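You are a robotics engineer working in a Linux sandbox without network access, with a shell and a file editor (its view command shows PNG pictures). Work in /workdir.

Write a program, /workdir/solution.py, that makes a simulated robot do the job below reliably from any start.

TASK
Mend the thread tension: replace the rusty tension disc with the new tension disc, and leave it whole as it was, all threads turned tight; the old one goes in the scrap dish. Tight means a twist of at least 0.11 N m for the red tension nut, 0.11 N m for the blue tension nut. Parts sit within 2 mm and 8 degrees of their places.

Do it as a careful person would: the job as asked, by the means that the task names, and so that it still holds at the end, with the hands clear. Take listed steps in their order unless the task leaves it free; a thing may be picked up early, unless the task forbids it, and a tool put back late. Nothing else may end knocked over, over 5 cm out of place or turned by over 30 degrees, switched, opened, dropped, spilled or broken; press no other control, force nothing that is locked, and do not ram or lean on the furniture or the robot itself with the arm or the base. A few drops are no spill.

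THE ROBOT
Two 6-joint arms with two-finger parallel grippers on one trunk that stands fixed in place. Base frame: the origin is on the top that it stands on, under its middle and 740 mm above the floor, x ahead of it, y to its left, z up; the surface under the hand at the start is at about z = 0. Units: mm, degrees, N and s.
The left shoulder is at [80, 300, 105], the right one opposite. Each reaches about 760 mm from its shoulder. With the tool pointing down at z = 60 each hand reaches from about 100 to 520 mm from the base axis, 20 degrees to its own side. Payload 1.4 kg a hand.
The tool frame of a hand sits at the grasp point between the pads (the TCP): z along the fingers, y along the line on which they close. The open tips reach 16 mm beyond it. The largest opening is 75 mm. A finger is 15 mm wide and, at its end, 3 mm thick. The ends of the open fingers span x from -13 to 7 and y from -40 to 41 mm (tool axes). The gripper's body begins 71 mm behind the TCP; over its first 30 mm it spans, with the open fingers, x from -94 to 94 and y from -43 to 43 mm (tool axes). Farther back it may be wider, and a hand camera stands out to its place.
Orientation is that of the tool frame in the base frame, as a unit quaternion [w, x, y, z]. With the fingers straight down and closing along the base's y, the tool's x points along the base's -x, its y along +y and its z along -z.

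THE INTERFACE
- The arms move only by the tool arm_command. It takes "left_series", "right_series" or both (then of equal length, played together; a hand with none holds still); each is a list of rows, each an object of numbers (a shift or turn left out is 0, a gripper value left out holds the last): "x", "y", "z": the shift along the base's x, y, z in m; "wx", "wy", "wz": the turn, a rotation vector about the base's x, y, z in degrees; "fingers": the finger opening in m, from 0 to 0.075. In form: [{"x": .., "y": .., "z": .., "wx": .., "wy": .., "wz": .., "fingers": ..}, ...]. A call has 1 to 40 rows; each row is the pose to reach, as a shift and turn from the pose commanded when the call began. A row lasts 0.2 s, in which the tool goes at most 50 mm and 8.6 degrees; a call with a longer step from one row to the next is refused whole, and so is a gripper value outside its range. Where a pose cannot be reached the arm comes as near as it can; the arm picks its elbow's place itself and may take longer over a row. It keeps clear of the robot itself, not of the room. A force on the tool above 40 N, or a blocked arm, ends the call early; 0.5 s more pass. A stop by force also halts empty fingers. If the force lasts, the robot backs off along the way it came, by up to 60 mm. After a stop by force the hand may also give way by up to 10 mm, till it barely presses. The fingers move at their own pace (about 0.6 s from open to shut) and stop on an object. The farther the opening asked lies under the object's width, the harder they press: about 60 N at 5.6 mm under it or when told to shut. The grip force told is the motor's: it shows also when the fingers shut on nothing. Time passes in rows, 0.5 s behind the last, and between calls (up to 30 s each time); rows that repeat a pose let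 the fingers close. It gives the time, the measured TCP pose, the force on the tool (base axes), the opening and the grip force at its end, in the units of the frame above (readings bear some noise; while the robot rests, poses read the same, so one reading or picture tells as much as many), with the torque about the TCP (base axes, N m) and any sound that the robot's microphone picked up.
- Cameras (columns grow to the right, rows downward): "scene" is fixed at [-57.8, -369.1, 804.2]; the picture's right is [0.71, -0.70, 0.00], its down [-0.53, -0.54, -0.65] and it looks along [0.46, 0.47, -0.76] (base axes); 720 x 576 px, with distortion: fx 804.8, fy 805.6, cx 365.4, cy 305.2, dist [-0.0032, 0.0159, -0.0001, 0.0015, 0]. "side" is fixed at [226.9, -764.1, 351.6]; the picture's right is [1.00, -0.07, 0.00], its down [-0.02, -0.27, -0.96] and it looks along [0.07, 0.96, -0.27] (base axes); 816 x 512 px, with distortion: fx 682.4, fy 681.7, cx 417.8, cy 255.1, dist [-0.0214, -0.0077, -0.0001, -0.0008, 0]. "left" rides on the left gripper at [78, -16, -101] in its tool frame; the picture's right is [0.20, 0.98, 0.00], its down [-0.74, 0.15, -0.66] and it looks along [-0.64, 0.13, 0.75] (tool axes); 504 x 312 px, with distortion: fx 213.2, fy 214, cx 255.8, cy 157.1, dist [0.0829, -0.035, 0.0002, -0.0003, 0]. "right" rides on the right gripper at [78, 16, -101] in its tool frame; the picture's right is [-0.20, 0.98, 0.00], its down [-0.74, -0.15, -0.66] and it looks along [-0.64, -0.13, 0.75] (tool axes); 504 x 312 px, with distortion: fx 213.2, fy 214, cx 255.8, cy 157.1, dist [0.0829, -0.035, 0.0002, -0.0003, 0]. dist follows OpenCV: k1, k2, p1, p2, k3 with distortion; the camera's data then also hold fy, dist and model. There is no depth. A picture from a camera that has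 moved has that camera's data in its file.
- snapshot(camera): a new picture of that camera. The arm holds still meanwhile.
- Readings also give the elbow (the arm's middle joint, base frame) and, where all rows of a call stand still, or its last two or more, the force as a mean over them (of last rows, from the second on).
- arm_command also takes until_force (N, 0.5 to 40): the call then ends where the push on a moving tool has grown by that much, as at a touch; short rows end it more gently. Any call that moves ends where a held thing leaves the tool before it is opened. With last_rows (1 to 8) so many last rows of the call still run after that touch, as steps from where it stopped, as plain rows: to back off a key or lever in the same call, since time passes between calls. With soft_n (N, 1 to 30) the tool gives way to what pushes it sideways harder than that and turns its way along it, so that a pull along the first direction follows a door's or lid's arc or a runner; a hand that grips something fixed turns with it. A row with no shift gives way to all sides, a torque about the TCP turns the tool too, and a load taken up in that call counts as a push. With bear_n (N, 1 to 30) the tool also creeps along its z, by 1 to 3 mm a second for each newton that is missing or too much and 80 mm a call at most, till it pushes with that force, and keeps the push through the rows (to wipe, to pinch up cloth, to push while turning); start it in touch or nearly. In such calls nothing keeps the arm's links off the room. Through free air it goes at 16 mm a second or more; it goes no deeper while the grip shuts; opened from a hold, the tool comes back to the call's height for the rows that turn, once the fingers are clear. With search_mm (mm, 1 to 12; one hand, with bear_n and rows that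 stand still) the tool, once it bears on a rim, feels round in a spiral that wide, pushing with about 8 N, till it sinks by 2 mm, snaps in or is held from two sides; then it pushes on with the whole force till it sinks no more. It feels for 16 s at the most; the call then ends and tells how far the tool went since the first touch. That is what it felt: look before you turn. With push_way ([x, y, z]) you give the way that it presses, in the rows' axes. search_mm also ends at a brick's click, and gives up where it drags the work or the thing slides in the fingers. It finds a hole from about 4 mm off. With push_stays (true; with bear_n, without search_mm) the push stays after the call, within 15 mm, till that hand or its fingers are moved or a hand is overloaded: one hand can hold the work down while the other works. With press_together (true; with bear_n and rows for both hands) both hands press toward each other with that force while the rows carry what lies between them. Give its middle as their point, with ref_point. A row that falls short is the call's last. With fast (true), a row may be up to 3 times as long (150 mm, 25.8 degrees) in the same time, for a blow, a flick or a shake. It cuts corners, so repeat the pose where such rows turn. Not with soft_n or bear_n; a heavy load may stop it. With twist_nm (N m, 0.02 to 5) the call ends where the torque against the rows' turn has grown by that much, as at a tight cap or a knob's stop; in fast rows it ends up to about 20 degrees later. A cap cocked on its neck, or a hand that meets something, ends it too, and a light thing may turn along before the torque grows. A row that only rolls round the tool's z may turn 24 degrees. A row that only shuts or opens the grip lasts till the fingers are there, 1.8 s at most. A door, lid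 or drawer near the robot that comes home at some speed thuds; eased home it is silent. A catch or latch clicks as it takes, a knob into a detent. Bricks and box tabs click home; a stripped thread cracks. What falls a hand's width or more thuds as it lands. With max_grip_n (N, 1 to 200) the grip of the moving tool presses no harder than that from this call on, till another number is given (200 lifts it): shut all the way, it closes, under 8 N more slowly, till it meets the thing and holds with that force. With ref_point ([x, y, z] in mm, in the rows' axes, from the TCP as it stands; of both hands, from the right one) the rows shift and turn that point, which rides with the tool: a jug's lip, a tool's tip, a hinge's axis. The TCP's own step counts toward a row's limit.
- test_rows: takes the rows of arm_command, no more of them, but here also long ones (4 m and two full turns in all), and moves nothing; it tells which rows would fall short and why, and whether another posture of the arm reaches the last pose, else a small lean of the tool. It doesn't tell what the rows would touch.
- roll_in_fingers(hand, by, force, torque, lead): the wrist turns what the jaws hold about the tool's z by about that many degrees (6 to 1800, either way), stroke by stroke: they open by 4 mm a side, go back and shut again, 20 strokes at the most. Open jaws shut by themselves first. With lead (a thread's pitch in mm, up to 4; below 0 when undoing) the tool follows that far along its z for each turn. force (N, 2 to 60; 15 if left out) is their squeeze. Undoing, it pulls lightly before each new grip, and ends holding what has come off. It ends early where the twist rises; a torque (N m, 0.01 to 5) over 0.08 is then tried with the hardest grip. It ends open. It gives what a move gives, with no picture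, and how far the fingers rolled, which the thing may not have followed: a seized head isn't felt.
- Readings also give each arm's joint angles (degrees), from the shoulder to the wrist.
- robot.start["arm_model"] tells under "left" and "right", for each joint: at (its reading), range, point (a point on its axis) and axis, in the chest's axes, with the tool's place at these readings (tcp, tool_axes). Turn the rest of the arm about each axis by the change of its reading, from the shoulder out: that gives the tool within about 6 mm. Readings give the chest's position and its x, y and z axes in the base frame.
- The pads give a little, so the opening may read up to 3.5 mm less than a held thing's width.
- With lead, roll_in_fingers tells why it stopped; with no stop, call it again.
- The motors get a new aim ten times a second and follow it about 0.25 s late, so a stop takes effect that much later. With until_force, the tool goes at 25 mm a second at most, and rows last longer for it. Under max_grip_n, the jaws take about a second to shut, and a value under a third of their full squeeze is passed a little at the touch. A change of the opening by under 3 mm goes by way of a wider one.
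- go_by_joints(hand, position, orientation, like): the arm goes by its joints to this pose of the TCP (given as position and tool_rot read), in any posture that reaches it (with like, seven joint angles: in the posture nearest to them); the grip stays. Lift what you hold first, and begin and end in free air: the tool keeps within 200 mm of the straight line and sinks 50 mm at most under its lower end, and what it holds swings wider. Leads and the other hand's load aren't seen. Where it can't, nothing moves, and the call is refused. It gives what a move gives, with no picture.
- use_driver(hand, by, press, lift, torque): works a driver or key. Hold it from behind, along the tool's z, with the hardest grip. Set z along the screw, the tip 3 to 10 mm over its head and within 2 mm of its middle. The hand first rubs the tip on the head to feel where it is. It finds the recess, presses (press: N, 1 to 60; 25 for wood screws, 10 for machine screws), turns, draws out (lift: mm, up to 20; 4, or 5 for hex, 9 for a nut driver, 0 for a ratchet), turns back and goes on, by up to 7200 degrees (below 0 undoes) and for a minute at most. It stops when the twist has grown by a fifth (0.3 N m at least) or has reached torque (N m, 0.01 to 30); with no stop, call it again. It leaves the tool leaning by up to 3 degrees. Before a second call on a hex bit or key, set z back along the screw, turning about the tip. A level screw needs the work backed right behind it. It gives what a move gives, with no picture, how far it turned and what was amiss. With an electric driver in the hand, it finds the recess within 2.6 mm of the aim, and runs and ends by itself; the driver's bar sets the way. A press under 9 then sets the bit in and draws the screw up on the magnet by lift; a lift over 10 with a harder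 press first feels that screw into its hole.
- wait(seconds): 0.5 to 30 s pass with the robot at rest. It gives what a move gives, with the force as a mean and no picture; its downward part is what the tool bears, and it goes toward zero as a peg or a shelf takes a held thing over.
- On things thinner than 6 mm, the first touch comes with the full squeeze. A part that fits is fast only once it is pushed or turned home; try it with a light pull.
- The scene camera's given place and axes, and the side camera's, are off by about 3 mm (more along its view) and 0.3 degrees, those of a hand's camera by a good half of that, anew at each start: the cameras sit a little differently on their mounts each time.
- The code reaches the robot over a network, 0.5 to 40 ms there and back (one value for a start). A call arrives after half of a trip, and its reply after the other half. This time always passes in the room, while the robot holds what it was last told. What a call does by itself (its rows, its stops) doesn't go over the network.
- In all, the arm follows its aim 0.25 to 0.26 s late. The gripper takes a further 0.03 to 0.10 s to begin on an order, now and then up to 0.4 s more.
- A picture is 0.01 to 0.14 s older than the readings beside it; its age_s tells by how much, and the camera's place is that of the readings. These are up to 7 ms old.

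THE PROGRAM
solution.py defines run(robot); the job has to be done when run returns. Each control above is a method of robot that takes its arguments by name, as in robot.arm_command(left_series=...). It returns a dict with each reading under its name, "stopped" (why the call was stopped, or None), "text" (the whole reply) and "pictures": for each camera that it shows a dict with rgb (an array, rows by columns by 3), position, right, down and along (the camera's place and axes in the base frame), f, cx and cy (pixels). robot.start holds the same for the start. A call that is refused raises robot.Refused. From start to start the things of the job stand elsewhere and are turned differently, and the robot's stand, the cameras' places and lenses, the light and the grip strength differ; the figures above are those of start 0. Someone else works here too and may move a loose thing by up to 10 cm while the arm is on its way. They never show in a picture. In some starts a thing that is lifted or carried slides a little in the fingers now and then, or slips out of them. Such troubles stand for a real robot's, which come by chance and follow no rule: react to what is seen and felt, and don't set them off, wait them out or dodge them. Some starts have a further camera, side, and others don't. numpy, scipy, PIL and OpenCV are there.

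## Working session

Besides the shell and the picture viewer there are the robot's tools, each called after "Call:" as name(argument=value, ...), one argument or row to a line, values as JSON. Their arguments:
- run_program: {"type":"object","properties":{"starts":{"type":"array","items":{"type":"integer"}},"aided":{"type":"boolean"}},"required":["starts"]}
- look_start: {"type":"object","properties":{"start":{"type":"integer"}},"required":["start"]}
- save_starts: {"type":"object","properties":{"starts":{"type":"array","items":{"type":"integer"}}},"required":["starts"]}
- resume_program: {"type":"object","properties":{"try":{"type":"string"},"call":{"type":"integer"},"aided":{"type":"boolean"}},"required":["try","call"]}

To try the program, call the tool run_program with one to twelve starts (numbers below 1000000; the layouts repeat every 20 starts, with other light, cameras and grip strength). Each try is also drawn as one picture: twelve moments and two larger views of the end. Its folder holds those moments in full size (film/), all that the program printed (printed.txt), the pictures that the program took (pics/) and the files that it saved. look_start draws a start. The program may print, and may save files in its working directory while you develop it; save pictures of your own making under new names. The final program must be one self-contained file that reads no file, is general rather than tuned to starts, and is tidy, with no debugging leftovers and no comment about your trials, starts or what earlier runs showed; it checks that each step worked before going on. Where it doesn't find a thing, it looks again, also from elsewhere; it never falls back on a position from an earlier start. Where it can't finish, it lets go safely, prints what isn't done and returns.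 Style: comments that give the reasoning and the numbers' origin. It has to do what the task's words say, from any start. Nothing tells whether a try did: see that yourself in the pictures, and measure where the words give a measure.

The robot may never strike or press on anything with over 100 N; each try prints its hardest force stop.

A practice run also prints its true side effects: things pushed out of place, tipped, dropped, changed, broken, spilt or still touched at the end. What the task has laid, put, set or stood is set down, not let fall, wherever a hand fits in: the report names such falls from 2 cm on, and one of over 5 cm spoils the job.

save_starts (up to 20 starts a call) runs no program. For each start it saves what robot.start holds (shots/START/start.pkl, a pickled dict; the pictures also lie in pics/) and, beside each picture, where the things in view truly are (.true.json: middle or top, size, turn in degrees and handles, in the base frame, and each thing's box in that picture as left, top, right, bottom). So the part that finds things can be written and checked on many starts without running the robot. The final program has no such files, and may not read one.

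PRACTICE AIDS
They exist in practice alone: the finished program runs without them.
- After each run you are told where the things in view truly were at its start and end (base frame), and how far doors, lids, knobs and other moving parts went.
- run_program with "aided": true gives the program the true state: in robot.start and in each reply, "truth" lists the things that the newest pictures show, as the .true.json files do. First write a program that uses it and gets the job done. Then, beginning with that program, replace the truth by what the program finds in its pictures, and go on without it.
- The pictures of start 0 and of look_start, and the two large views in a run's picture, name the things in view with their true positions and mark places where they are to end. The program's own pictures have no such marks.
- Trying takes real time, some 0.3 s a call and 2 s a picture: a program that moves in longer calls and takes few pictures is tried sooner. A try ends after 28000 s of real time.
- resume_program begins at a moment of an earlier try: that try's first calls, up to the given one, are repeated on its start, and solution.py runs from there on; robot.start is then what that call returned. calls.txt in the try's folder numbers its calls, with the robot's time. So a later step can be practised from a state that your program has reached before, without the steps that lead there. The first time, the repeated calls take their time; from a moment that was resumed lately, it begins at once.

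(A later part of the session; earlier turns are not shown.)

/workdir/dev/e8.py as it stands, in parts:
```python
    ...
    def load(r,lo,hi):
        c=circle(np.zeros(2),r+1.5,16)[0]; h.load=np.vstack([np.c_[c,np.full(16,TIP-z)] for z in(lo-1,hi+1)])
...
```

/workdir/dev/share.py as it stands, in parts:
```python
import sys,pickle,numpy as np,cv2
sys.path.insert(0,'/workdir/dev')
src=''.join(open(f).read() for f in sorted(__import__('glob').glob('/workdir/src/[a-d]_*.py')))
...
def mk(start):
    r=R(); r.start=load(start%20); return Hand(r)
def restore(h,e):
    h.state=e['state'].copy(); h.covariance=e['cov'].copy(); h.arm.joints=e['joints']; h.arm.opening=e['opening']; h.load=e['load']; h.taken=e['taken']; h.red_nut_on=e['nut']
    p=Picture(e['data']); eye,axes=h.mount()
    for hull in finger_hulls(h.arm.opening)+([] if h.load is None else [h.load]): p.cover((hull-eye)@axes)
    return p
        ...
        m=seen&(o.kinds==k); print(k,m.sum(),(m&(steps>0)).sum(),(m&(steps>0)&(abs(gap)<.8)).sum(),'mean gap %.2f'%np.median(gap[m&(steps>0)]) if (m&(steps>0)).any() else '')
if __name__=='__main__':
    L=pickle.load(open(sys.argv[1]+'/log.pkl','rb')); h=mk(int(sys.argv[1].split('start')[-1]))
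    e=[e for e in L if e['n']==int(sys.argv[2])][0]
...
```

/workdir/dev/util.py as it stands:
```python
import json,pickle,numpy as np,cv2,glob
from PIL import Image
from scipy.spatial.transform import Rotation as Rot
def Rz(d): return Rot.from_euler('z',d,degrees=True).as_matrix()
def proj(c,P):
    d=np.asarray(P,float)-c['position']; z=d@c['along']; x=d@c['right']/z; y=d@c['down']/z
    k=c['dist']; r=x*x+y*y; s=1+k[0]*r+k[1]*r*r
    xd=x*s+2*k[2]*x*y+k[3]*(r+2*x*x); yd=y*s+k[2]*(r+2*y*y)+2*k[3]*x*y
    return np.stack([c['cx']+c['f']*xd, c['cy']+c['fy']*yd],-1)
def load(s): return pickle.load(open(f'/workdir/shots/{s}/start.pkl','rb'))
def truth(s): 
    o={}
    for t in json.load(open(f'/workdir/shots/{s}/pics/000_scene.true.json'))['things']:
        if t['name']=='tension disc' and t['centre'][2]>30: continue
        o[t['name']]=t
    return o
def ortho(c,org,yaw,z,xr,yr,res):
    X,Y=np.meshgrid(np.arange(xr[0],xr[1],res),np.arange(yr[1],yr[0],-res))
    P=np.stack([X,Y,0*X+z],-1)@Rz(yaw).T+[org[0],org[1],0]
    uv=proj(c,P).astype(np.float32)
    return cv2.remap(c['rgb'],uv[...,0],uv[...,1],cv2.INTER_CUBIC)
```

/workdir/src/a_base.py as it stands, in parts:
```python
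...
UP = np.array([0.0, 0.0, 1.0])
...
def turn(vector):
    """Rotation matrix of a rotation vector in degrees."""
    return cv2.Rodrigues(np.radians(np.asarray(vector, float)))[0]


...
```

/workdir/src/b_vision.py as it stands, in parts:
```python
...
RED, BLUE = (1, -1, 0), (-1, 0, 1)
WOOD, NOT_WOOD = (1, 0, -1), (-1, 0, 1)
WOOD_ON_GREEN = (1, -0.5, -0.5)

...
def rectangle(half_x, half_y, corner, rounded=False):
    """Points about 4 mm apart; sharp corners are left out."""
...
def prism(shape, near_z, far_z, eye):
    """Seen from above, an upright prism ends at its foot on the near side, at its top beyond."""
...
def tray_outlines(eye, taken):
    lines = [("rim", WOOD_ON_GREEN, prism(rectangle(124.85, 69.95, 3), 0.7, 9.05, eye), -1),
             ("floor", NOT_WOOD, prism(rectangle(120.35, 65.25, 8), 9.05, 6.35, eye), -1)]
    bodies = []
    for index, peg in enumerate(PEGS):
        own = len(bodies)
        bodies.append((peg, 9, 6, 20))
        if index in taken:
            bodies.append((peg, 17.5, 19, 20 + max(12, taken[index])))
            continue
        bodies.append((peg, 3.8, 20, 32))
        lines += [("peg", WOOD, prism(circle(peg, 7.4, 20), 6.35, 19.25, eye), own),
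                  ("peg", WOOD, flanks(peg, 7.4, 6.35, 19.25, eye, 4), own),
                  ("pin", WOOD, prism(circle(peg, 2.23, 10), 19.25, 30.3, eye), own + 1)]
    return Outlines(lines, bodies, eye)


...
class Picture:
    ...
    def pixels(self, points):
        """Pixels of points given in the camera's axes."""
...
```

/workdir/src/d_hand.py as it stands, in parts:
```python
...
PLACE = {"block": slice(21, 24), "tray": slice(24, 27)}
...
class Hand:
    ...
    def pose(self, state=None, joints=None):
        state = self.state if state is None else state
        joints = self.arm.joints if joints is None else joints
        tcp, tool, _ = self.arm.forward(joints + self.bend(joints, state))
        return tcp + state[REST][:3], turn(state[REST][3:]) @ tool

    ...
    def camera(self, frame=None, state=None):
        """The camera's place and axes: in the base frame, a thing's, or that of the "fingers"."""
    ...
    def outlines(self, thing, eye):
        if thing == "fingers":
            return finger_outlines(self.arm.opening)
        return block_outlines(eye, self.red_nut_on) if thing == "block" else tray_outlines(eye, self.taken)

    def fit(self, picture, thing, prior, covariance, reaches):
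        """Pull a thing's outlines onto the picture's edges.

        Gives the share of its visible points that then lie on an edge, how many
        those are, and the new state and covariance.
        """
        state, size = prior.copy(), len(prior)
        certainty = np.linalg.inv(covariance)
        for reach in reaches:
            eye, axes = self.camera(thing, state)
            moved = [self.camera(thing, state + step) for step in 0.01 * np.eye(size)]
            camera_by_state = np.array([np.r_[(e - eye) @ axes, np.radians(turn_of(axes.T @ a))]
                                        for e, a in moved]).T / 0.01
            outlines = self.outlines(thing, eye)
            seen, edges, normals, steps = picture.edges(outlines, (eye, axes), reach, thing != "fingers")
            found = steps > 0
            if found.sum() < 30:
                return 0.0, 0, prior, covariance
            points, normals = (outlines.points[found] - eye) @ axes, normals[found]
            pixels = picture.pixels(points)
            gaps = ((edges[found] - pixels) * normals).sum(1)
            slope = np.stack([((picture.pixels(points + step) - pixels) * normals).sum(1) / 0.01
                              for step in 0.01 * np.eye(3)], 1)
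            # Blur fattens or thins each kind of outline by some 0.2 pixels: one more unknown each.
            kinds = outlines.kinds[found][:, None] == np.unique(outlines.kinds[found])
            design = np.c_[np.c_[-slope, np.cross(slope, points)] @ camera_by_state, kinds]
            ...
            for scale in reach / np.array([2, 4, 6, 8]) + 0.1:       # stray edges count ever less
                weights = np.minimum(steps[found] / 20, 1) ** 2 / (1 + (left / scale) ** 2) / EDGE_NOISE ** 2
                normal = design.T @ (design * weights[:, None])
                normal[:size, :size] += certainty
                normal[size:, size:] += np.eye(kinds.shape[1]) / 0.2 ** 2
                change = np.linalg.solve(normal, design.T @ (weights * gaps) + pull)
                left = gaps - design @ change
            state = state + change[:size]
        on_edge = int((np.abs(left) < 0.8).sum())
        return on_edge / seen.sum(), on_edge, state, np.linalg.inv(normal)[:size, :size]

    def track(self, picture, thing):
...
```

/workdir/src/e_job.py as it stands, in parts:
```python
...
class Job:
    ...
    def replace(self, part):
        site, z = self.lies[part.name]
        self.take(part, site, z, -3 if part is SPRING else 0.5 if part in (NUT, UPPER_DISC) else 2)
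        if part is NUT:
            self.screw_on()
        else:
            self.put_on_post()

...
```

View /tmp/v1.png

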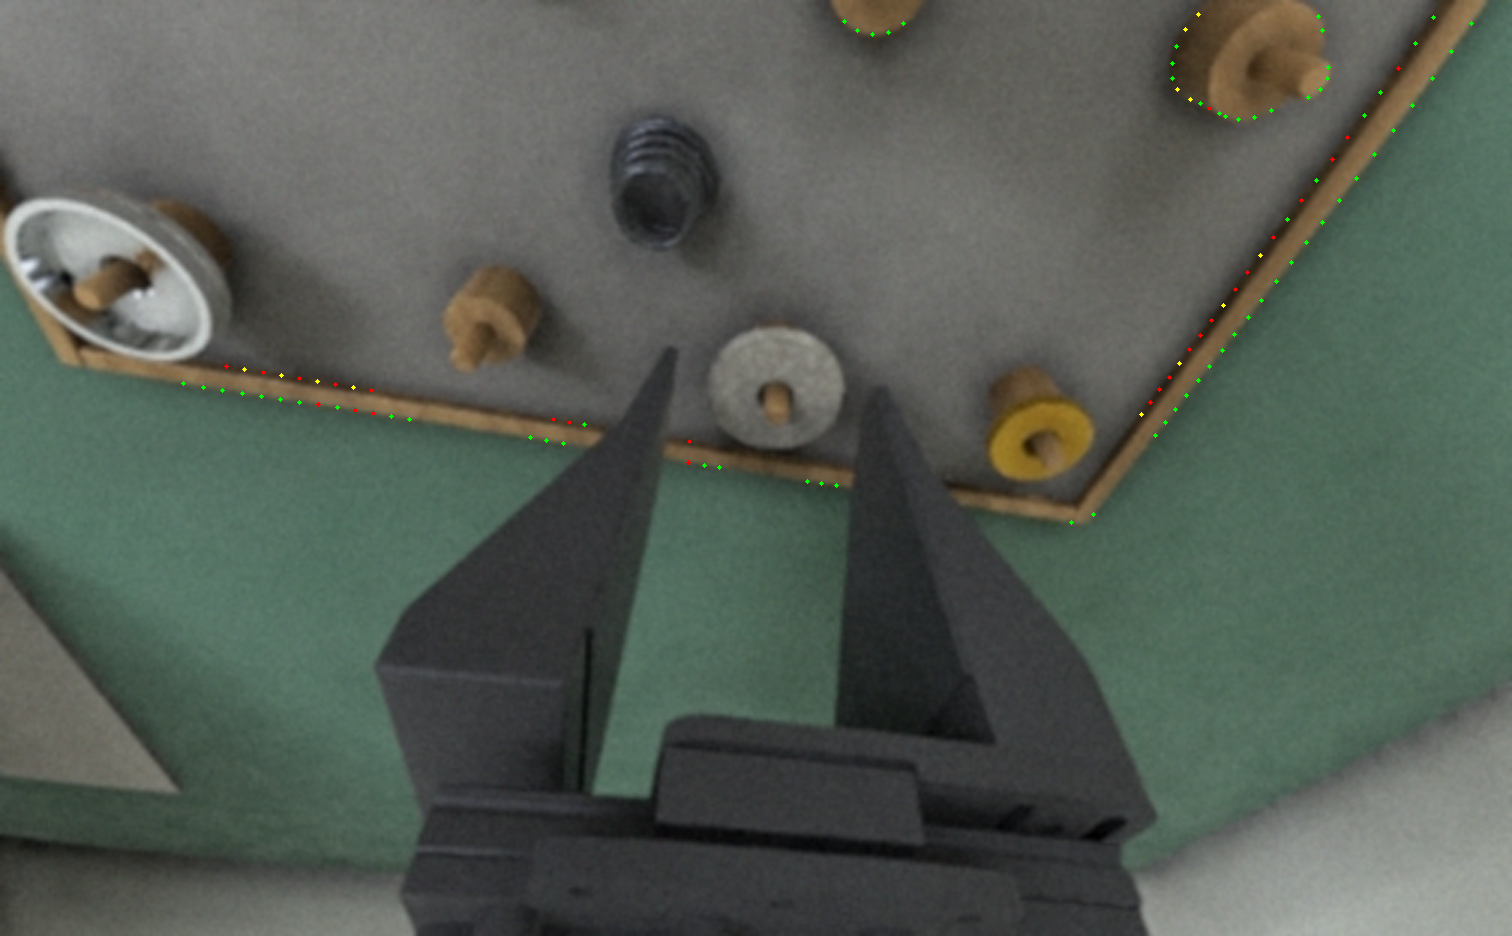

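```bash
cd /workdir && nproc && cat > dev/traystat.py <<'E'
import sys; sys.path.insert(0,'/workdir/dev')
import share
from share import *
from multiprocessing import Pool
import glob
np.set_printoptions(linewidth=200,suppress=True,precision=2)
def one(run):
    cv2.setNumThreads(1)
    L=pickle.load(open(run+'/log.pkl','rb')); h=mk(int(run.split('start')[-1])); out=[]
    for e in L[4::2]:
        p=restore(h,e)
        if run.endswith('18') and 316<e['n']<345: continue
        own=turn(-h.state[26]*UP)@(h.pose()[0]-np.r_[h.state[24:26],0])
        if abs(own[0])>125 or abs(own[1])>70: continue
        s,c,st,cov=h.fit(p,'tray',h.state,h.covariance,(7,4,2,2)); h.state=st
        cam=h.camera('tray'); o=h.outlines('tray',cam[0])
        seen,edges,normals,steps=p.edges(o,cam,2); px=p.pixels((o.points-cam[0])@cam[1]); gap=((edges-px)*normals).sum(1)
        near=((cam[0]-o.points)*o.outs).sum(1)>0
        row=[]
        for k,nr in(('rim',1),('rim',0),('floor',1),('floor',0),('peg',1),('peg',0),('pin',0)):
            m=seen&(o.kinds==k)&(near==nr); f=m&(steps>0)
            row.append((m.sum(),f.sum(),(f&(abs(gap)<.8)).sum(),gap[f].sum()))
        out.append((s,c,own[2],np.array(row)))
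    return run,out
if __name__=='__main__':
    runs=sorted(glob.glob('/workdir/runs/019_*')+glob.glob('/workdir/runs/024_*'))
    for run,out in Pool(6).map(one,runs):
        if not out: continue
        s=np.array([o[0] for o in out]); c=np.array([o[1] for o in out]); T=sum(o[3] for o in out)
        print(run[-11:],len(out),'share min %.2f med %.2f n min %d'%(s.min(),np.median(s),c.min()),' | '.join('%3d %.2f %.2f %+.2f'%(t[0]/len(out),t[1]/max(t[0],1),t[2]/max(t[0],1),t[3]/max(t[1],1)) for t in T))
E
OMP_NUM_THREADS=1 python3 dev/traystat.py
```

```text
2
/019_start0 21 share min 0.80 med 0.91 n min 103  18 0.87 0.87 +0.20 |  77 0.96 0.96 +0.03 |  21 0.92 0.92 -0.14 |  66 0.86 0.84 +0.10 |  34 0.90 0.87 +0.10 |  34 0.95 0.95 +0.00 |   7 0.82 0.76 +0.05
019_start10 26 share min 0.75 med 0.89 n min 60  14 0.91 0.91 +0.17 |  61 0.94 0.94 -0.04 |  14 0.93 0.93 -0.21 |  53 0.85 0.81 +0.09 |  27 0.88 0.80 +0.16 |  22 0.93 0.92 +0.08 |   4 0.93 0.88 +0.21
019_start11 26 share min 0.82 med 0.90 n min 65  11 0.84 0.81 +0.14 |  63 0.94 0.94 +0.01 |  12 0.83 0.80 -0.13 |  55 0.87 0.83 -0.01 |  28 0.90 0.83 +0.18 |  26 0.93 0.91 +0.12 |   4 0.91 0.85 +0.21
019_start12 28 share min 0.73 med 0.86 n min 66   7 0.88 0.88 +0.22 |  67 0.95 0.95 +0.10 |   8 0.91 0.91 -0.20 |  58 0.84 0.82 +0.03 |  28 0.85 0.81 +0.10 |  24 0.91 0.90 +0.12 |   4 0.86 0.79 +0.17
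019_start13 19 share min 0.83 med 0.91 n min 66   4 0.94 0.94 +0.31 |  66 0.95 0.95 +0.07 |   5 0.92 0.92 -0.20 |  56 0.91 0.90 -0.00 |  23 0.86 0.83 +0.11 |  22 0.92 0.92 +0.07 |   2 0.92 0.85 +0.23
/019_start2 25 share min 0.71 med 0.85 n min 137  27 0.87 0.85 +0.40 |  72 0.92 0.92 +0.14 |  29 0.91 0.91 -0.23 |  64 0.81 0.78 +0.06 |  37 0.86 0.81 +0.06 |  29 0.90 0.89 -0.07 |   9 0.68 0.58 -0.06
/019_start3 14 share min 0.85 med 0.91 n min 150   8 0.80 0.79 +0.09 |  75 0.95 0.95 +0.05 |   7 0.84 0.84 -0.09 |  73 0.92 0.92 +0.00 |  47 0.90 0.83 +0.16 |  45 0.92 0.91 +0.01 |  11 0.88 0.81 +0.17
/019_start4 22 share min 0.67 med 0.89 n min 65   8 0.67 0.67 +0.17 |  69 0.94 0.94 -0.08 |   7 0.70 0.70 -0.18 |  62 0.87 0.83 +0.09 |  24 0.89 0.84 +0.14 |  23 0.92 0.92 +0.06 |   3 0.93 0.93 +0.18
/019_start5 25 share min 0.69 med 0.85 n min 58  10 0.93 0.93 +0.14 |  58 0.94 0.94 -0.09 |  11 0.93 0.93 -0.14 |  51 0.73 0.65 +0.22 |  26 0.89 0.85 +0.19 |  24 0.96 0.95 +0.08 |   3 0.95 0.93 +0.20
/019_start6 23 share min 0.80 med 0.88 n min 64  15 0.87 0.87 +0.24 |  60 0.94 0.94 +0.08 |  16 0.85 0.85 -0.28 |  53 0.84 0.83 -0.07 |  29 0.84 0.80 +0.16 |  23 0.90 0.90 +0.09 |   4 0.93 0.91 +0.09
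/019_start8 24 share min 0.75 med 0.86 n min 99  25 0.90 0.90 +0.14 |  64 0.95 0.95 -0.03 |  27 0.92 0.92 -0.14 |  54 0.77 0.70 +0.21 |  29 0.89 0.85 +0.21 |  28 0.93 0.93 +0.05 |   7 0.70 0.62 +0.04
/019_start9 27 share min 0.70 med 0.85 n min 141  30 0.89 0.89 +0.20 |  72 0.95 0.95 +0.05 |  31 0.94 0.94 -0.11 |  64 0.71 0.64 +0.20 |  32 0.91 0.89 +0.16 |  26 0.94 0.94 -0.01 |  10 0.72 0.64 +0.08
/024_start1 26 share min 0.73 med 0.84 n min 73  15 0.87 0.81 +0.28 |  68 0.92 0.92 +0.09 |  15 0.91 0.91 -0.11 |  60 0.84 0.77 +0.09 |  28 0.82 0.73 +0.08 |  26 0.90 0.88 +0.01 |   5 0.88 0.82 +0.03
024_start14 21 share min 0.79 med 0.84 n min 109  14 0.88 0.86 +0.27 |  69 0.90 0.90 +0.15 |  15 0.89 0.89 -0.26 |  65 0.87 0.85 -0.13 |  44 0.85 0.76 +0.13 |  41 0.89 0.88 +0.05 |   9 0.81 0.74 +0.20
024_start15 27 share min 0.70 med 0.82 n min 85  18 0.92 0.89 +0.40 |  60 0.94 0.94 +0.06 |  20 0.92 0.92 -0.23 |  52 0.70 0.62 +0.24 |  32 0.89 0.82 +0.15 |  26 0.91 0.90 +0.05 |   8 0.77 0.71 +0.09
024_start16 29 share min 0.76 med 0.90 n min 67  14 0.93 0.93 +0.24 |  54 0.95 0.95 +0.07 |  16 0.88 0.88 -0.21 |  48 0.88 0.86 -0.06 |  24 0.91 0.80 +0.21 |  19 0.91 0.89 +0.09 |   4 0.91 0.88 +0.20
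024_start17 23 share min 0.75 med 0.87 n min 68  14 0.88 0.87 +0.19 |  58 0.94 0.94 +0.03 |  14 0.92 0.92 -0.18 |  52 0.85 0.82 -0.02 |  27 0.84 0.76 +0.15 |  22 0.91 0.90 +0.07 |   4 0.86 0.78 +0.20
024_start18 23 share min 0.64 med 0.82 n min 72   7 0.88 0.88 +0.10 |  63 0.92 0.92 -0.09 |  10 0.92 0.92 -0.21 |  54 0.74 0.61 +0.37 |  26 0.85 0.73 +0.19 |  25 0.91 0.91 +0.04 |   5 0.89 0.85 +0.07
024_start19 29 share min 0.66 med 0.89 n min 50  13 0.91 0.91 +0.23 |  58 0.95 0.95 -0.03 |  13 0.88 0.88 -0.19 |  51 0.79 0.74 +0.12 |  24 0.89 0.86 +0.18 |  18 0.94 0.94 +0.04 |   4 0.88 0.86 +0.12
024_start21 25 share min 0.74 med 0.84 n min 75  12 0.91 0.91 +0.28 |  56 0.95 0.95 +0.01 |  12 0.93 0.93 -0.15 |  50 0.75 0.69 +0.09 |  23 0.86 0.71 +0.30 |  22 0.91 0.90 +0.09 |   4 0.89 0.84 +0.23
024_start23 14 share min 0.77 med 0.88 n min 145   7 0.91 0.91 +0.30 |  74 0.93 0.93 -0.03 |   7 0.95 0.95 -0.13 |  73 0.86 0.80 +0.17 |  47 0.85 0.77 +0.16 |  43 0.91 0.91 +0.01 |  11 0.89 0.80 +0.21
024_start27 30 share min 0.67 med 0.89 n min 68  15 0.91 0.91 +0.21 |  62 0.96 0.96 -0.03 |  16 0.90 0.90 -0.17 |  54 0.82 0.79 +0.10 |  27 0.91 0.84 +0.17 |  25 0.93 0.92 +0.02 |   6 0.88 0.84 +0.09
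024_start38 17 share min 0.71 med 0.84 n min 112  10 0.88 0.88 +0.11 |  65 0.92 0.92 +0.01 |  14 0.91 0.91 -0.23 |  56 0.77 0.70 +0.30 |  36 0.84 0.80 +0.19 |  31 0.89 0.89 +0.05 |   7 0.90 0.86 +0.07
/024_start7 34 share min 0.75 med 0.85 n min 99  23 0.93 0.93 +0.20 |  57 0.95 0.95 +0.01 |  24 0.95 0.95 -0.09 |  49 0.74 0.63 +0.27 |  33 0.91 0.84 +0.22 |  28 0.93 0.93 +0.08 |   7 0.85 0.74 +0.22
```

```bash
cd /workdir && cat > dev/traystat.py <<'E'
import sys; sys.path.insert(0,'/workdir/dev')
import share
from share import *
from multiprocessing import Pool
import glob
np.set_printoptions(linewidth=220,suppress=True,precision=2)
def one(a):
    run,W=a
    share.__dict__.update(W)
    cv2.setNumThreads(1)
    L=pickle.load(open(run+'/log.pkl','rb')); h=mk(int(run.split('start')[-1])); out=[]
    for e in L[4::3]:
        p=restore(h,e)
        if run.endswith('18') and 316<e['n']<345: continue
        own=turn(-h.state[26]*UP)@(h.pose()[0]-np.r_[h.state[24:26],0])
        if abs(own[0])>125 or abs(own[1])>70: continue
        s,c,st,cov=h.fit(p,'tray',h.state,h.covariance,(7,4,2,2)); h.state=st
        own2=turn(-h.state[26]*UP)@(h.pose()[0]-np.r_[h.state[24:26],0])
        cam=h.camera('tray'); o=h.outlines('tray',cam[0])
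        seen,edges,normals,steps=p.edges(o,cam,2); px=p.pixels((o.points-cam[0])@cam[1]); gap=((edges-px)*normals).sum(1)
        near=((cam[0]-o.points)*o.outs).sum(1)>0
        row=[]
        for k,nr in(('rim',1),('rim',0),('floor',1),('floor',0),('peg',1),('peg',0),('pin',0)):
            m=seen&(o.kinds==k)&(near==nr); f=m&(steps>0); i=f&(abs(gap)<.8)
            row.append((m.sum(),f.sum(),i.sum(),gap[i].sum(),(gap[i]**2).sum()))
        out.append((s,c,own2,np.array(row)))
    return out
if __name__=='__main__':
    runs=sorted(glob.glob('/workdir/runs/019_*')+glob.glob('/workdir/runs/024_*'))
    ref=None
    for W in eval(sys.argv[1]):
        out=sum(Pool(2).map(one,[(r,W) for r in runs]),[])
        s=np.array([o[0] for o in out]); c=np.array([o[1] for o in out]); T=sum(o[3] for o in out); P=np.array([o[2] for o in out])
        if ref is None: ref=P
        print(W,len(out),'share',np.percentile(s,[0,2,10,50]),'n',np.percentile(c,[0,2,50]),'dpos',(P-ref).mean(0),(P-ref).std(0))
        print('   ',' | '.join('%3d %.2f %.2f %+.2f %.2f'%(t[0]/len(out),t[1]/t[0],t[2]/t[0],t[3]/t[2],(t[4]/t[2])**.5) for t in T))
E
OMP_NUM_THREADS=1 python3 dev/traystat.py "[{},dict(NOT_WOOD=(-.45,0,1)),dict(NOT_WOOD=(-.7,0,1)),dict(NOT_WOOD=(-.6,0,1),WOOD=(.6,0,-1)),dict(NOT_WOOD=(-.6,0,1),WOOD=(.8,0,-1),WOOD_ON_GREEN=(.75,-.7,-.3))]"
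```

```text
{} 386 share [0.65 0.7  0.77 0.87] n [ 50.   64.7 182. ] dpos [0. 0. 0.] [0. 0. 0.]
     15 0.90 0.89 +0.21 0.33 |  63 0.94 0.94 +0.02 0.19 |  16 0.91 0.91 -0.18 0.25 |  56 0.81 0.76 +0.04 0.31 |  30 0.88 0.81 +0.13 0.36 |  27 0.92 0.91 +0.05 0.26 |   6 0.84 0.77 +0.10 0.32
{'NOT_WOOD': (-0.45, 0, 1)} 386 share [0.57 0.65 0.7  0.83] n [ 58.  65. 178.] dpos [-0.   -0.1   0.23] [0.1  0.18 0.19]
     15 0.90 0.90 +0.32 0.40 |  63 0.91 0.91 +0.22 0.27 |  16 0.71 0.01 -0.51 0.61 |  56 0.87 0.69 -0.47 0.51 |  30 0.89 0.83 +0.10 0.35 |  27 0.92 0.91 +0.10 0.28 |   6 0.84 0.75 +0.15 0.34
{'NOT_WOOD': (-0.7, 0, 1)} 386 share [0.6  0.72 0.78 0.88] n [ 59.   65.7 185. ] dpos [-0.   -0.07  0.16] [0.08 0.13 0.15]
     15 0.91 0.90 +0.31 0.40 |  63 0.92 0.92 +0.16 0.23 |  16 0.75 0.40 -0.43 0.52 |  56 0.90 0.82 -0.36 0.41 |  30 0.89 0.83 +0.11 0.35 |  26 0.92 0.91 +0.09 0.27 |   6 0.84 0.75 +0.13 0.33
{'NOT_WOOD': (-0.6, 0, 1), 'WOOD': (0.6, 0, -1)} 386 share [0.57 0.62 0.7  0.8 ] n [ 52.  62. 173.] dpos [ 0.05 -0.04  0.34] [0.18 0.24 0.21]
     15 0.90 0.89 +0.37 0.43 |  63 0.90 0.90 +0.26 0.31 |  16 0.74 0.13 -0.47 0.57 |  56 0.89 0.80 -0.36 0.42 |  30 0.89 0.77 +0.14 0.39 |  27 0.84 0.64 -0.04 0.37 |   6 0.77 0.62 +0.10 0.39
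{'NOT_WOOD': (-0.6, 0, 1), 'WOOD': (0.8, 0, -1), 'WOOD_ON_GREEN': (0.75, -0.7, -0.3)} 386 share [0.53 0.59 0.67 0.75] n [ 47.   52.4 160.5] dpos [ 0.05 -0.04  0.2 ] [0.2  0.2  0.21]
     15 0.73 0.42 +0.30 0.47 |  63 0.78 0.52 +0.29 0.44 |  16 0.78 0.26 -0.51 0.56 |  56 0.88 0.73 -0.44 0.49 |  30 0.89 0.80 +0.13 0.38 |  27 0.88 0.83 +0.04 0.31 |   6 0.79 0.69 +0.11 0.34
```

```bash
cd /workdir && grep -n "take spring" -A8 runs/024_start14/full.txt runs/024_start23/full.txt runs/019_start3/full.txt | cut -c1-170 | head -60; for r in 020 021 022 023; do echo $r; cat runs/${r}_start3/printed.txt | cut -c1-200 | head -24; done
```

```text
runs/024_start14/full.txt:44:[95 158s] == take spring
runs/024_start14/full.txt-45-[100 167s]    settled block z 75.0 [ 0.14 -0.23  0.19] in 1
runs/024_start14/full.txt-46-[111 180s]    settled block z 75.0 [ 1.11 -0.05 -0.02] in 3
runs/024_start14/full.txt-47-[113 182s]      held spring tilt 0 z [70.0, 88.0] true-est [17.07  6.18 -0.03] open 17.1
runs/024_start14/full.txt-48-[114 184s]      contact move: foot z 99.0 lag [-0.    0.43 -0.05]  F [-0.6 -0.2 -2.9]
runs/024_start14/full.txt-49-[115 184s]      held spring tilt 0 z [98.0, 116.0] true-est [16.06  5.57 -1.16] open 17.1
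runs/024_start14/full.txt-50-[116 186s]      contact move: foot z 107.3 lag [-0.73  0.42 -1.69]  F [-1.1 -0.2 -2.2]
runs/024_start14/full.txt-51-[116 186s]    took [-0.42  0.   20.02] open 17.1 11.4
runs/024_start14/full.txt-52-[119 188s]      held spring tilt 1 z [117.0, 135.0] true-est [10.36  5.41 -1.2 ] open 17.1
--
runs/024_start23/full.txt:43:[91 152s] == take spring
runs/024_start23/full.txt-44-[96 160s]    settled block z 75.0 [ 0.02  0.26 -0.23] in 1
runs/024_start23/full.txt-45-[98 162s]      held spring tilt 0 z [70.0, 88.0] true-est [ 2.77 -0.14 -0.04] open 17.5
runs/024_start23/full.txt-46-[99 164s]      contact move: foot z 98.9 lag [-1.27 -0.08 -0.06]  F [ 0.2  0.8 -2.5]
runs/024_start23/full.txt-47-[100 164s]      held spring tilt 0 z [98.0, 116.0] true-est [ 1.81  0.02 -1.14] open 17.2
runs/024_start23/full.txt-48-[101 165s]      contact move: foot z 109.6 lag [-1.05 -0.37  0.59]  F [ 0.2 -1.2 -1.2]
runs/024_start23/full.txt-49-[101 165s]    took [ 0.39  0.   19.6 ] open 17.2 12.1
runs/024_start23/full.txt-50-[104 168s]      held spring tilt 0 z [119.0, 137.0] true-est [ 2.34  0.69 -0.7 ] open 17.2
runs/024_start23/full.txt-51-[104 168s]    load spring [ 0.39  0.   19.6 ] -> [ 0.94  0.   19.6 ] open 17.2
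--
runs/019_start3/full.txt:43:[96 161s] == take spring
runs/019_start3/full.txt-44-[105 174s]    settled block z 75.0 [ 0.98  0.87 -0.23] in 3
runs/019_start3/full.txt-45-[107 179s]      contact move: foot z 108.6 lag [ 0.33  0.74 -0.36]  F [-0.1  0.7 -2.2]
runs/019_start3/full.txt-46-[107 179s]    took [ 0.35 -0.   19.93] open 17.2 13.6
runs/019_start3/full.txt-47-[110 182s]      held spring tilt 1 z [119.0, 137.0] true-est [ 2.74  2.7  -0.44] open 17.2
runs/019_start3/full.txt-48-[110 182s]    load spring [ 0.35 -0.   19.93] -> [ 0.25  0.   19.93] open 17.2
runs/019_start3/full.txt-49-[112 186s]      held spring tilt 0 z [16.0, 34.0] true-est [ 2.91  2.43 -0.38] open 17.2
runs/019_start3/full.txt-50-[114 189s]      held spring tilt 0 z [16.0, 34.0] true-est [ 2.95  2.82 -0.42] open 17.2
runs/019_start3/full.txt-51-[116 191s]      held spring tilt 0 z [16.0, 34.0] true-est [2.94 2.62 0.04] open 17.4
020
    [118.9, 80.3, 94.8] 17.2 13.5 [0.0, -1.1, 0.0]
shut [('felt pad', 52.0, 0), ('tension ', 59.0, 0), ('felt pad', 63.0, 0), ('spring c', 67.0, 0), ('cone spr', 70.0, 0)]
up 4 [('felt pad', 52.0, 0), ('tension ', 59.0, 0), ('felt pad', 63.0, 0), ('spring c', 67.0, 0), ('cone spr', 72.0, 0)]
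up 10 [('felt pad', 52.0, 0), ('tension ', 59.0, 0), ('felt pad', 63.0, 0), ('spring c', 67.0, 0), ('cone spr', 77.0, 0)]
wait [('felt pad', 52.0, 0), ('tension ', 59.0, 0), ('felt pad', 63.0, 0), ('spring c', 67.0, 0), ('cone spr', 77.0, 0)]
    [118.9, 79.9, 102.9] 42.1 0.1 [0.3, 0.0, -0.7]
opened [('felt pad', 52.0, 0), ('tension ', 59.0, 0), ('felt pad', 63.0, 0), ('spring c', 67.0, 0), ('cone spr', 70.0, 0)]
opened [('felt pad', 52.0, 0), ('tension ', 59.0, 0), ('felt pad', 63.0, 0), ('spring c', 67.0, 0), ('cone spr', 70.0, 0)]
    [119.4, 79.4, 96.2] 16.6 14.8 [0.2, -0.4, 0.1]
again up 10 [('felt pad', 52.0, 0), ('tension ', 59.0, 0), ('felt pad', 63.0, 0), ('spring c', 67.0, 0), ('cone spr', 75.0, 1)]
    [118.0, 80.7, 102.7] 41.7 0.0 [-0.1, 0.4, -1.7]
opened [('felt pad', 52.0, 0), ('tension ', 59.0, 0), ('felt pad', 63.0, 0), ('spring c', 67.0, 0), ('cone spr', 70.0, 0)]
    [118.9, 79.3, 100.1] 15.4 12.3 [1.3, -1.7, 0.6]
higher grip up 10 [('felt pad', 52.0, 0), ('tension ', 59.0, 0), ('felt pad', 63.0, 0), ('spring c', 67.0, 0), ('cone spr', 75.0, 3)]
    [118.6, 80.6, 105.7] 42.4 0.0 [0.3, 0.9, -1.8]
opened [('felt pad', 52.0, 0), ('tension ', 59.0, 0), ('felt pad', 63.0, 0), ('spring c', 67.0, 0), ('cone spr', 70.0, 0)]
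021
[119.1, 80.4, 94.9] 17.2 13.9
at 106 [('felt pad', 52.0, 0), ('tension ', 59.0, 0), ('felt pad', 63.0, 0), ('spring c', 67.0, 0), ('cone spr', 70.0, 0)]
up 4 [('felt pad', 53.0, 0), ('tension ', 60.0, 0), ('felt pad', 64.0, 0), ('spring c', 68.0, 0), ('cone spr', 71.0, 0)]
up 8 [('felt pad', 57.0, 0), ('tension ', 64.0, 0), ('felt pad', 68.0, 0), ('spring c', 72.0, 0), ('cone spr', 75.0, 0)]
up 12 [('felt pad', 61.0, 0), ('tension ', 69.0, 0), ('felt pad', 72.0, 0), ('spring c', 76.0, 0), ('cone spr', 79.0, 0)]
up 16 [('felt pad', 65.0, 0), ('tension ', 72.0, 0), ('felt pad', 76.0, 0), ('spring c', 80.0, 0), ('cone spr', 83.0, 0)]
up 36 [('felt pad', 84.0, 1), ('tension ', 91.0, 0), ('felt pad', 95.0, 1), ('spring c', 99.0, 1), ('cone spr', 102.0, 1)]
022
up 12 [('felt', 61.0, -87.0), ('tens', 68.0, -87.0), ('felt', 72.0, -87.0), ('spri', 76.0, -87.0), ('cone', 79.0, -87.0)]
waited [('felt', 61.0, -87.0), ('tens', 68.0, -87.0), ('felt', 72.0, -87.0), ('spri', 76.0, -87.0), ('cone', 79.0, -87.0)]
twist [('felt', 64.0, -87.0), ('tens', 71.0, -87.0), ('felt', 75.0, -87.0), ('spri', 79.0, -87.0), ('cone', 82.0, -87.0)]
jiggle [('felt', 52.0, -86.0), ('tens', 60.0, -86.0), ('felt', 74.0, -87.0), ('spri', 78.0, -87.0), ('cone', 81.0, -87.0)]
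sideways [('felt', 52.0, -86.0), ('tens', 60.0, -86.0), ('felt', 76.0, -87.0), ('spri', 80.0, -87.0), ('cone', 83.0, -87.0)]
    [118.7, 80.0, 108.0] 16.9 26.0 [-0.6, -0.3, -1.1]
harder [('felt', 52.0, -86.0), ('tens', 60.0, -86.0), ('felt', 76.0, -87.0), ('spri', 80.0, -87.0), ('cone', 83.0, -87.0)]
down [('felt', 52.0, -86.0), ('tens', 60.0, -86.0), ('felt', 65.0, -87.0), ('spri', 69.0, -87.0), ('cone', 72.0, -87.0)]
up [('felt', 52.0, -86.0), ('tens', 59.0, -86.0), ('felt', 63.0, -86.0), ('spri', 67.0, -87.0), ('cone', 80.0, -87.0)]
    [118.9, 78.3, 99.0] 29.8 0.2 [1.2, -0.9, 0.5]
open [('felt', 52.0, -86.0), ('tens', 59.0, -86.0), ('felt', 63.0, -86.0), ('spri', 67.0, -87.0), ('cone', 70.0, -87.0)]
    [119.0, 79.3, 97.9] 16.1 15.2 [0.8, -0.8, 0.2]
regrip, up [('felt', 52.0, -86.0), ('tens', 59.0, -86.0), ('felt', 63.0, -86.0), ('spri', 67.0, -87.0), ('cone', 76.0, -87.0)]
023
    176.0 [118.9, 80.2, 95.1] 17.2 14.2 [-0.4, -1.3, -0.8]
wait 3 grip 15 up 12 [('felt', 52.0), ('tens', 59.0), ('felt', 63.0), ('spri', 67.0), ('cone', 79.0)]
    182.7 [119.4, 78.6, 97.4] 42.1 0.0 [0.2, -0.3, 1.0]
    186.9 [119.7, 78.7, 96.3] 16.6 14.3 [1.7, -0.5, 0.0]
wait 0 grip 15 up 12 [('felt', 52.0), ('tens', 59.0), ('felt', 63.0), ('spri', 67.0), ('cone', 77.0)]
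    190.1 [118.5, 79.1, 97.3] 41.7 0.0 [-0.3, -0.5, 0.8]
    194.3 [119.5, 78.9, 96.5] 16.6 10.8 [0.4, 0.0, 0.1]
wait 1 grip 15 up 12 [('felt', 52.0), ('tens', 59.0), ('felt', 63.0), ('spri', 67.0), ('cone', 77.0)]
    199.0 [119.1, 79.8, 97.6] 41.7 0.0 [-0.1, -0.3, 0.3]
    203.0 [119.7, 78.4, 97.1] 16.6 10.3 [0.0, -0.8, 0.3]
wait 6 grip 15 up 12 [('felt', 52.0), ('tens', 59.0), ('felt', 63.0), ('spri', 67.0), ('cone', 76.0)]
    212.7 [119.8, 78.6, 97.5] 41.5 0.1 [1.2, -1.5, 1.7]
    216.1 [119.6, 78.8, 96.3] 16.3 27.1 [0.1, 0.6, 0.4]
wait 3 grip 30 up 12 [('felt', 52.0), ('tens', 59.0), ('felt', 63.0), ('spri', 67.0), ('cone', 78.0)]
    222.8 [119.4, 78.8, 98.5] 42.4 0.1 [0.3, -1.0, 0.8]
    227.0 [119.1, 78.8, 97.0] 16.5 11.6 [-0.1, -1.1, 0.9]
wait 0 grip 8 up 12 [('felt', 52.0), ('tens', 59.0), ('felt', 63.0), ('spri', 67.0), ('cone', 76.0)]
    230.1 [119.2, 78.7, 97.3] 41.5 0.1 [-0.1, -1.0, -0.6]
    234.9 [118.9, 79.7, 96.3] 17.1 6.4 [-1.0, 0.8, 0.0]
wait 3 grip 8 up 12 [('felt', 52.0), ('tens', 59.0), ('felt', 63.0), ('spri', 67.0), ('cone', 78.0)]
    241.5 [118.7, 79.2, 96.7] 42.1 0.1 [-0.6, -2.1, 1.0]
    245.6 [119.3, 79.2, 95.4] 17.2 10.0 [0.4, -1.2, 0.0]
wait 0 grip 15 up 12 [('felt', 52.0), ('tens', 59.0), ('felt', 63.0), ('spri', 67.0), ('cone', 79.0)]
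    248.7 [119.3, 79.3, 96.8] 42.3 0.0 [-0.3, -1.6, 0.2]
```

```bash
cd /workdir && cat > dev/montb.py <<'E'
import sys,pickle,numpy as np,cv2,glob
part=sys.argv[1]; k=int(sys.argv[2]); ims=[]
for run in sorted(glob.glob(sys.argv[3])):
    L=[e for e in pickle.load(open(run+'/log.pkl','rb')) if e['part']==part]
    if len(L)<=k: continue
    e=L[k]; im=cv2.resize(e['data']['rgb'][50:160,207:307,::-1].copy(),None,fx=3.5,fy=3.5,interpolation=cv2.INTER_CUBIC)
    cv2.putText(im,run.split('start')[-1]+' #%d'%e['n'],(4,18),0,.6,(0,255,255),2); ims.append(im)
while len(ims)%4: ims.append(ims[0]*0)
cv2.imwrite('/tmp/v1.png',np.vstack([np.hstack(ims[i:i+4]) for i in range(0,len(ims),4)]))
E
python3 dev/montb.py spring 1 'runs/024_*'
```

```text
(no output)
```

View /tmp/v1.png

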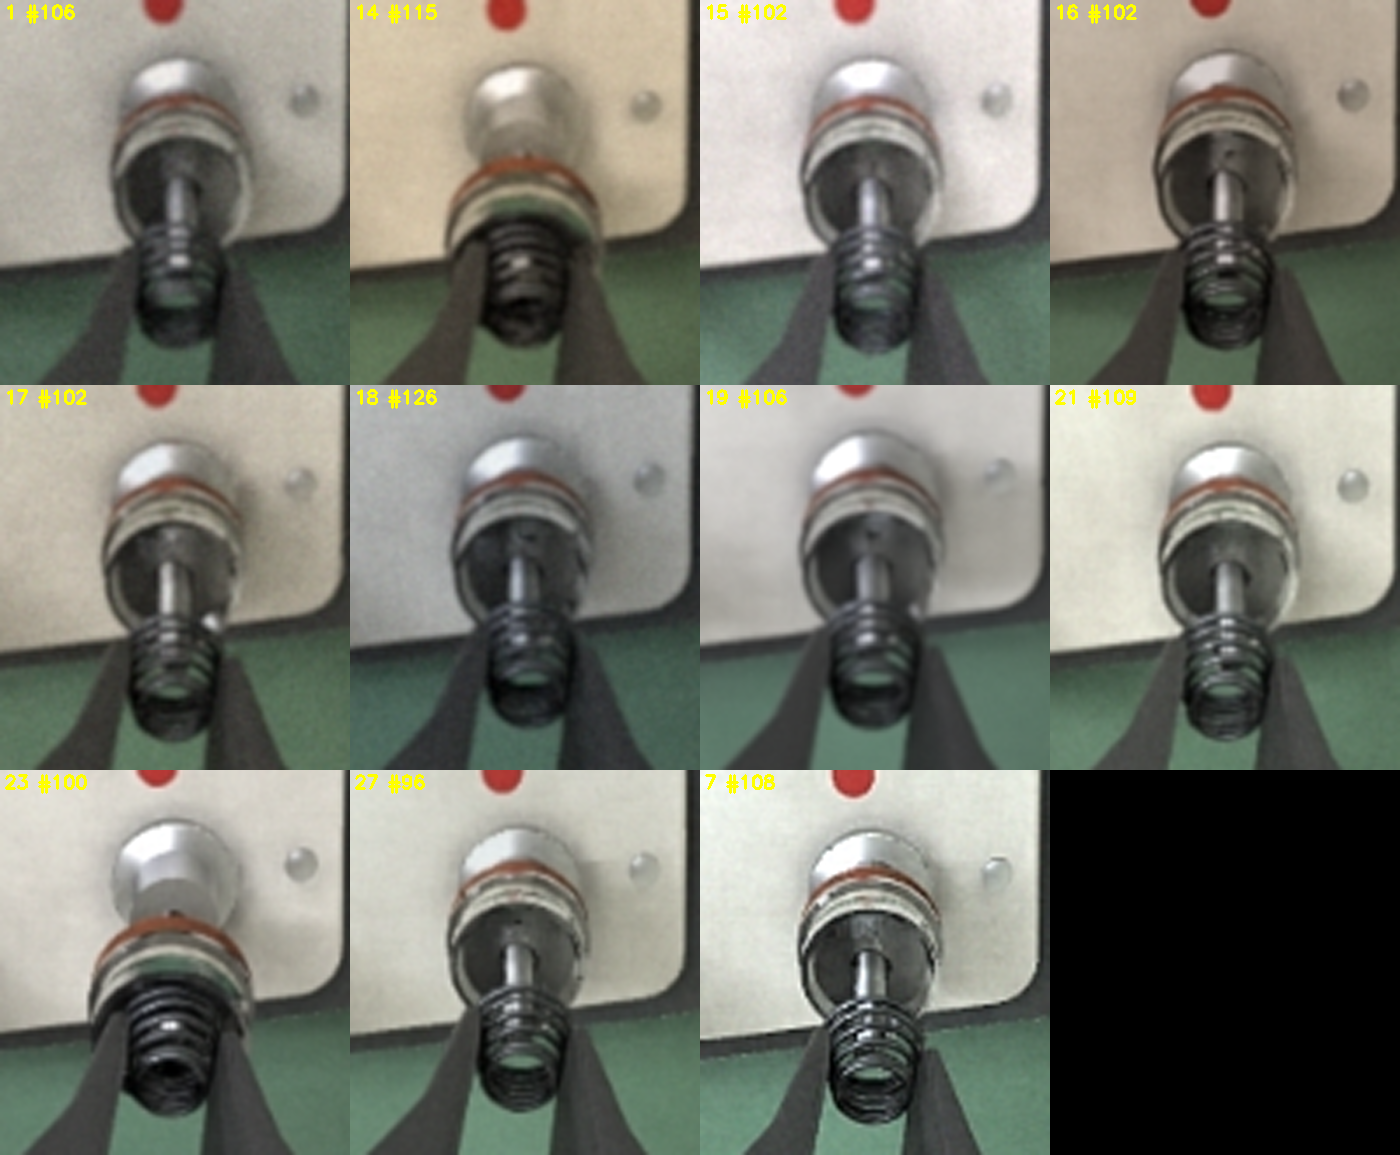

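```bash
cd /workdir && cp -r src /tmp/src_v1 && python3 - <<'E'
import re
def sub(f,a,b,n=1):
    s=open(f).read(); assert s.count(a)>=1,(f,a); open(f,'w').write(s.replace(a,b) if n==0 else s.replace(a,b,n))
V='src/b_vision.py'; H='src/d_hand.py'; J='src/e_job.py'
sub(V,'''WOOD, NOT_WOOD = (1, 0, -1), (-1, 0, 1)
WOOD_ON_GREEN = (1, -0.5, -0.5)''','''WOOD, WOOD_ON_GREEN = (1, 0, -1), (1, -0.5, -0.5)''')
sub(V,'''    lines = [("rim", WOOD_ON_GREEN, prism(rectangle(124.85, 69.95, 3), 0.7, 9.05, eye), -1),
             ("floor", NOT_WOOD, prism(rectangle(120.35, 65.25, 8), 9.05, 6.35, eye), -1)]
''','''    points, out = rectangle(124.85, 69.95, 3)
    lines = [(kind, WOOD_ON_GREEN, prism((points[own], out[own]), 0.7, 9.05, eye), -1)
             for kind, own in (("end", out[:, 0] != 0), ("side", out[:, 1] != 0))]
''')
sub(H,'''        Gives the share of its visible points that then lie on an edge, how many
        those are, and the new state and covariance.
''','''        Gives the share of its visible points that then lie on an edge, those
        points, and the new state and covariance.
''')
sub(H,'''            if found.sum() < 30:
                return 0.0, 0, prior, covariance''','''            if found.sum() < 25:
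                return 0.0, outlines.points[:0], prior, covariance''')
sub(H,'''        on_edge = int((np.abs(left) < 0.8).sum())
        return on_edge / seen.sum(), on_edge, state, np.linalg.inv(normal)[:size, :size]
''','''        found[found] = np.abs(left) < 0.8
        # A thing shifted along its sides still fits there, so each kind of outline must fit in part.
        shares = [2 * found[own].mean() for own in seen & (outlines.kinds == np.unique(outlines.kinds)[:, None])
                  if own.sum() > 20]
        return min(shares + [found[seen].mean()]), outlines.points[found], state, np.linalg.inv(normal)[:size, :size]
''')
E
cat > dev/fitstat.py <<'E'
import sys; sys.path.insert(0,'/workdir/dev')
import share
from share import *
from multiprocessing import Pool
import glob
np.set_printoptions(linewidth=220,suppress=True,precision=2)
def one(run):
    cv2.setNumThreads(1)
    L=pickle.load(open(run+'/log.pkl','rb')); h=mk(int(run.split('start')[-1])); out=[]
    for i,(e,nx) in enumerate(zip(L[3:],L[4:])):
        if run.endswith('18') and 316<e['n']<345: continue
        if i%2 and i>6: continue
        p=restore(h,e)
        for thing,lim in(('tray',(125,70)),('block',(70,40))):
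            x,y,yaw=h.state[PLACE[thing]]
            own=turn(-yaw*UP)@(h.pose()[0]-[x,y,0])
            if x==0 or (abs(own[:2])>lim).any(): continue
            s,c,st,cov=h.fit(p,thing,h.state,h.covariance,(7,4,2,2)); d=st-h.state
            out.append((run[-11:],e['n'],thing,s,len(c),d@np.linalg.solve(h.covariance,d),own[2]))
    return out
if __name__=='__main__':
    runs=sorted(sum((glob.glob('/workdir/runs/%s_*'%r) for r in sys.argv[1:]),[]))
    out=sum(Pool(2).map(one,runs),[])
    for th in('tray','block'):
        o=[r for r in out if r[2]==th]; A=np.array([r[3:] for r in o])
        print(th,len(o),'share',np.percentile(A[:,0],[0,1,5,50]),'n',np.percentile(A[:,1],[0,1,5,50]),'chi2',np.percentile(A[:,2],[50,90,99,100]))
        for k,sg in((3,1),(4,1),(5,-1)): print('  ',[(r[0],r[1],round(r[3],2),r[4],round(r[5]),round(r[6])) for r in sorted(o,key=lambda r:sg*r[k])[:5]])
E
OMP_NUM_THREADS=1 python3 dev/fitstat.py 019 024
```

```text
tray 611 share [0.69 0.81 0.85 0.91] n [ 33.   39.   49.5 125. ] chi2 [ 2.96  9.46 18.26 55.26]
   [('/019_start4', 211, np.float64(0.69), 132, 0, 135), ('024_start14', 293, np.float64(0.74), 64, 11, 29), ('024_start14', 305, np.float64(0.79), 72, 1, 33), ('024_start27', 363, np.float64(0.8), 59, 4, 35), ('024_start15', 383, np.float64(0.8), 112, 2, 35)]
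   [('019_start11', 286, np.float64(0.94), 33, 1, 33), ('019_start10', 343, np.float64(0.89), 34, 9, 34), ('024_start17', 322, np.float64(0.9), 35, 2, 32), ('019_start11', 366, np.float64(0.86), 38, 3, 35), ('024_start16', 375, np.float64(1.0), 38, 1, 35)]
   [('019_start11', 314, np.float64(0.91), 107, 55, 25), ('019_start12', 72, np.float64(0.86), 177, 45, 49), ('024_start21', 176, np.float64(0.93), 212, 22, 132), ('/024_start7', 321, np.float64(0.85), 117, 21, 33), ('/019_start6', 307, np.float64(0.86), 107, 20, 24)]
block 782 share [0.78 0.88 0.9  0.95] n [ 68. 145. 149. 164.] chi2 [ 2.32  8.15 23.99 62.24]
   [('024_start18', 403, np.float64(0.78), 162, 15, 134), ('024_start38', 372, np.float64(0.79), 154, 4, 106), ('024_start18', 407, np.float64(0.81), 159, 2, 107), ('019_start12', 462, np.float64(0.85), 159, 1, 104), ('019_start12', 250, np.float64(0.87), 149, 4, 123)]
   [('019_start13', 181, np.float64(0.93), 68, 2, 159), ('024_start38', 81, np.float64(0.94), 76, 1, 115), ('024_start38', 84, np.float64(0.91), 77, 1, 161), ('019_start12', 215, np.float64(0.88), 139, 2, 68), ('019_start12', 127, np.float64(0.88), 144, 24, 83)]
   [('019_start11', 321, np.float64(0.97), 170, 62, 136), ('024_start18', 258, np.float64(0.95), 163, 44, 122), ('019_start11', 273, np.float64(0.97), 170, 42, 121), ('024_start18', 296, np.float64(0.98), 168, 38, 123), ('/024_start1', 254, np.float64(0.93), 162, 31, 123)]
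```

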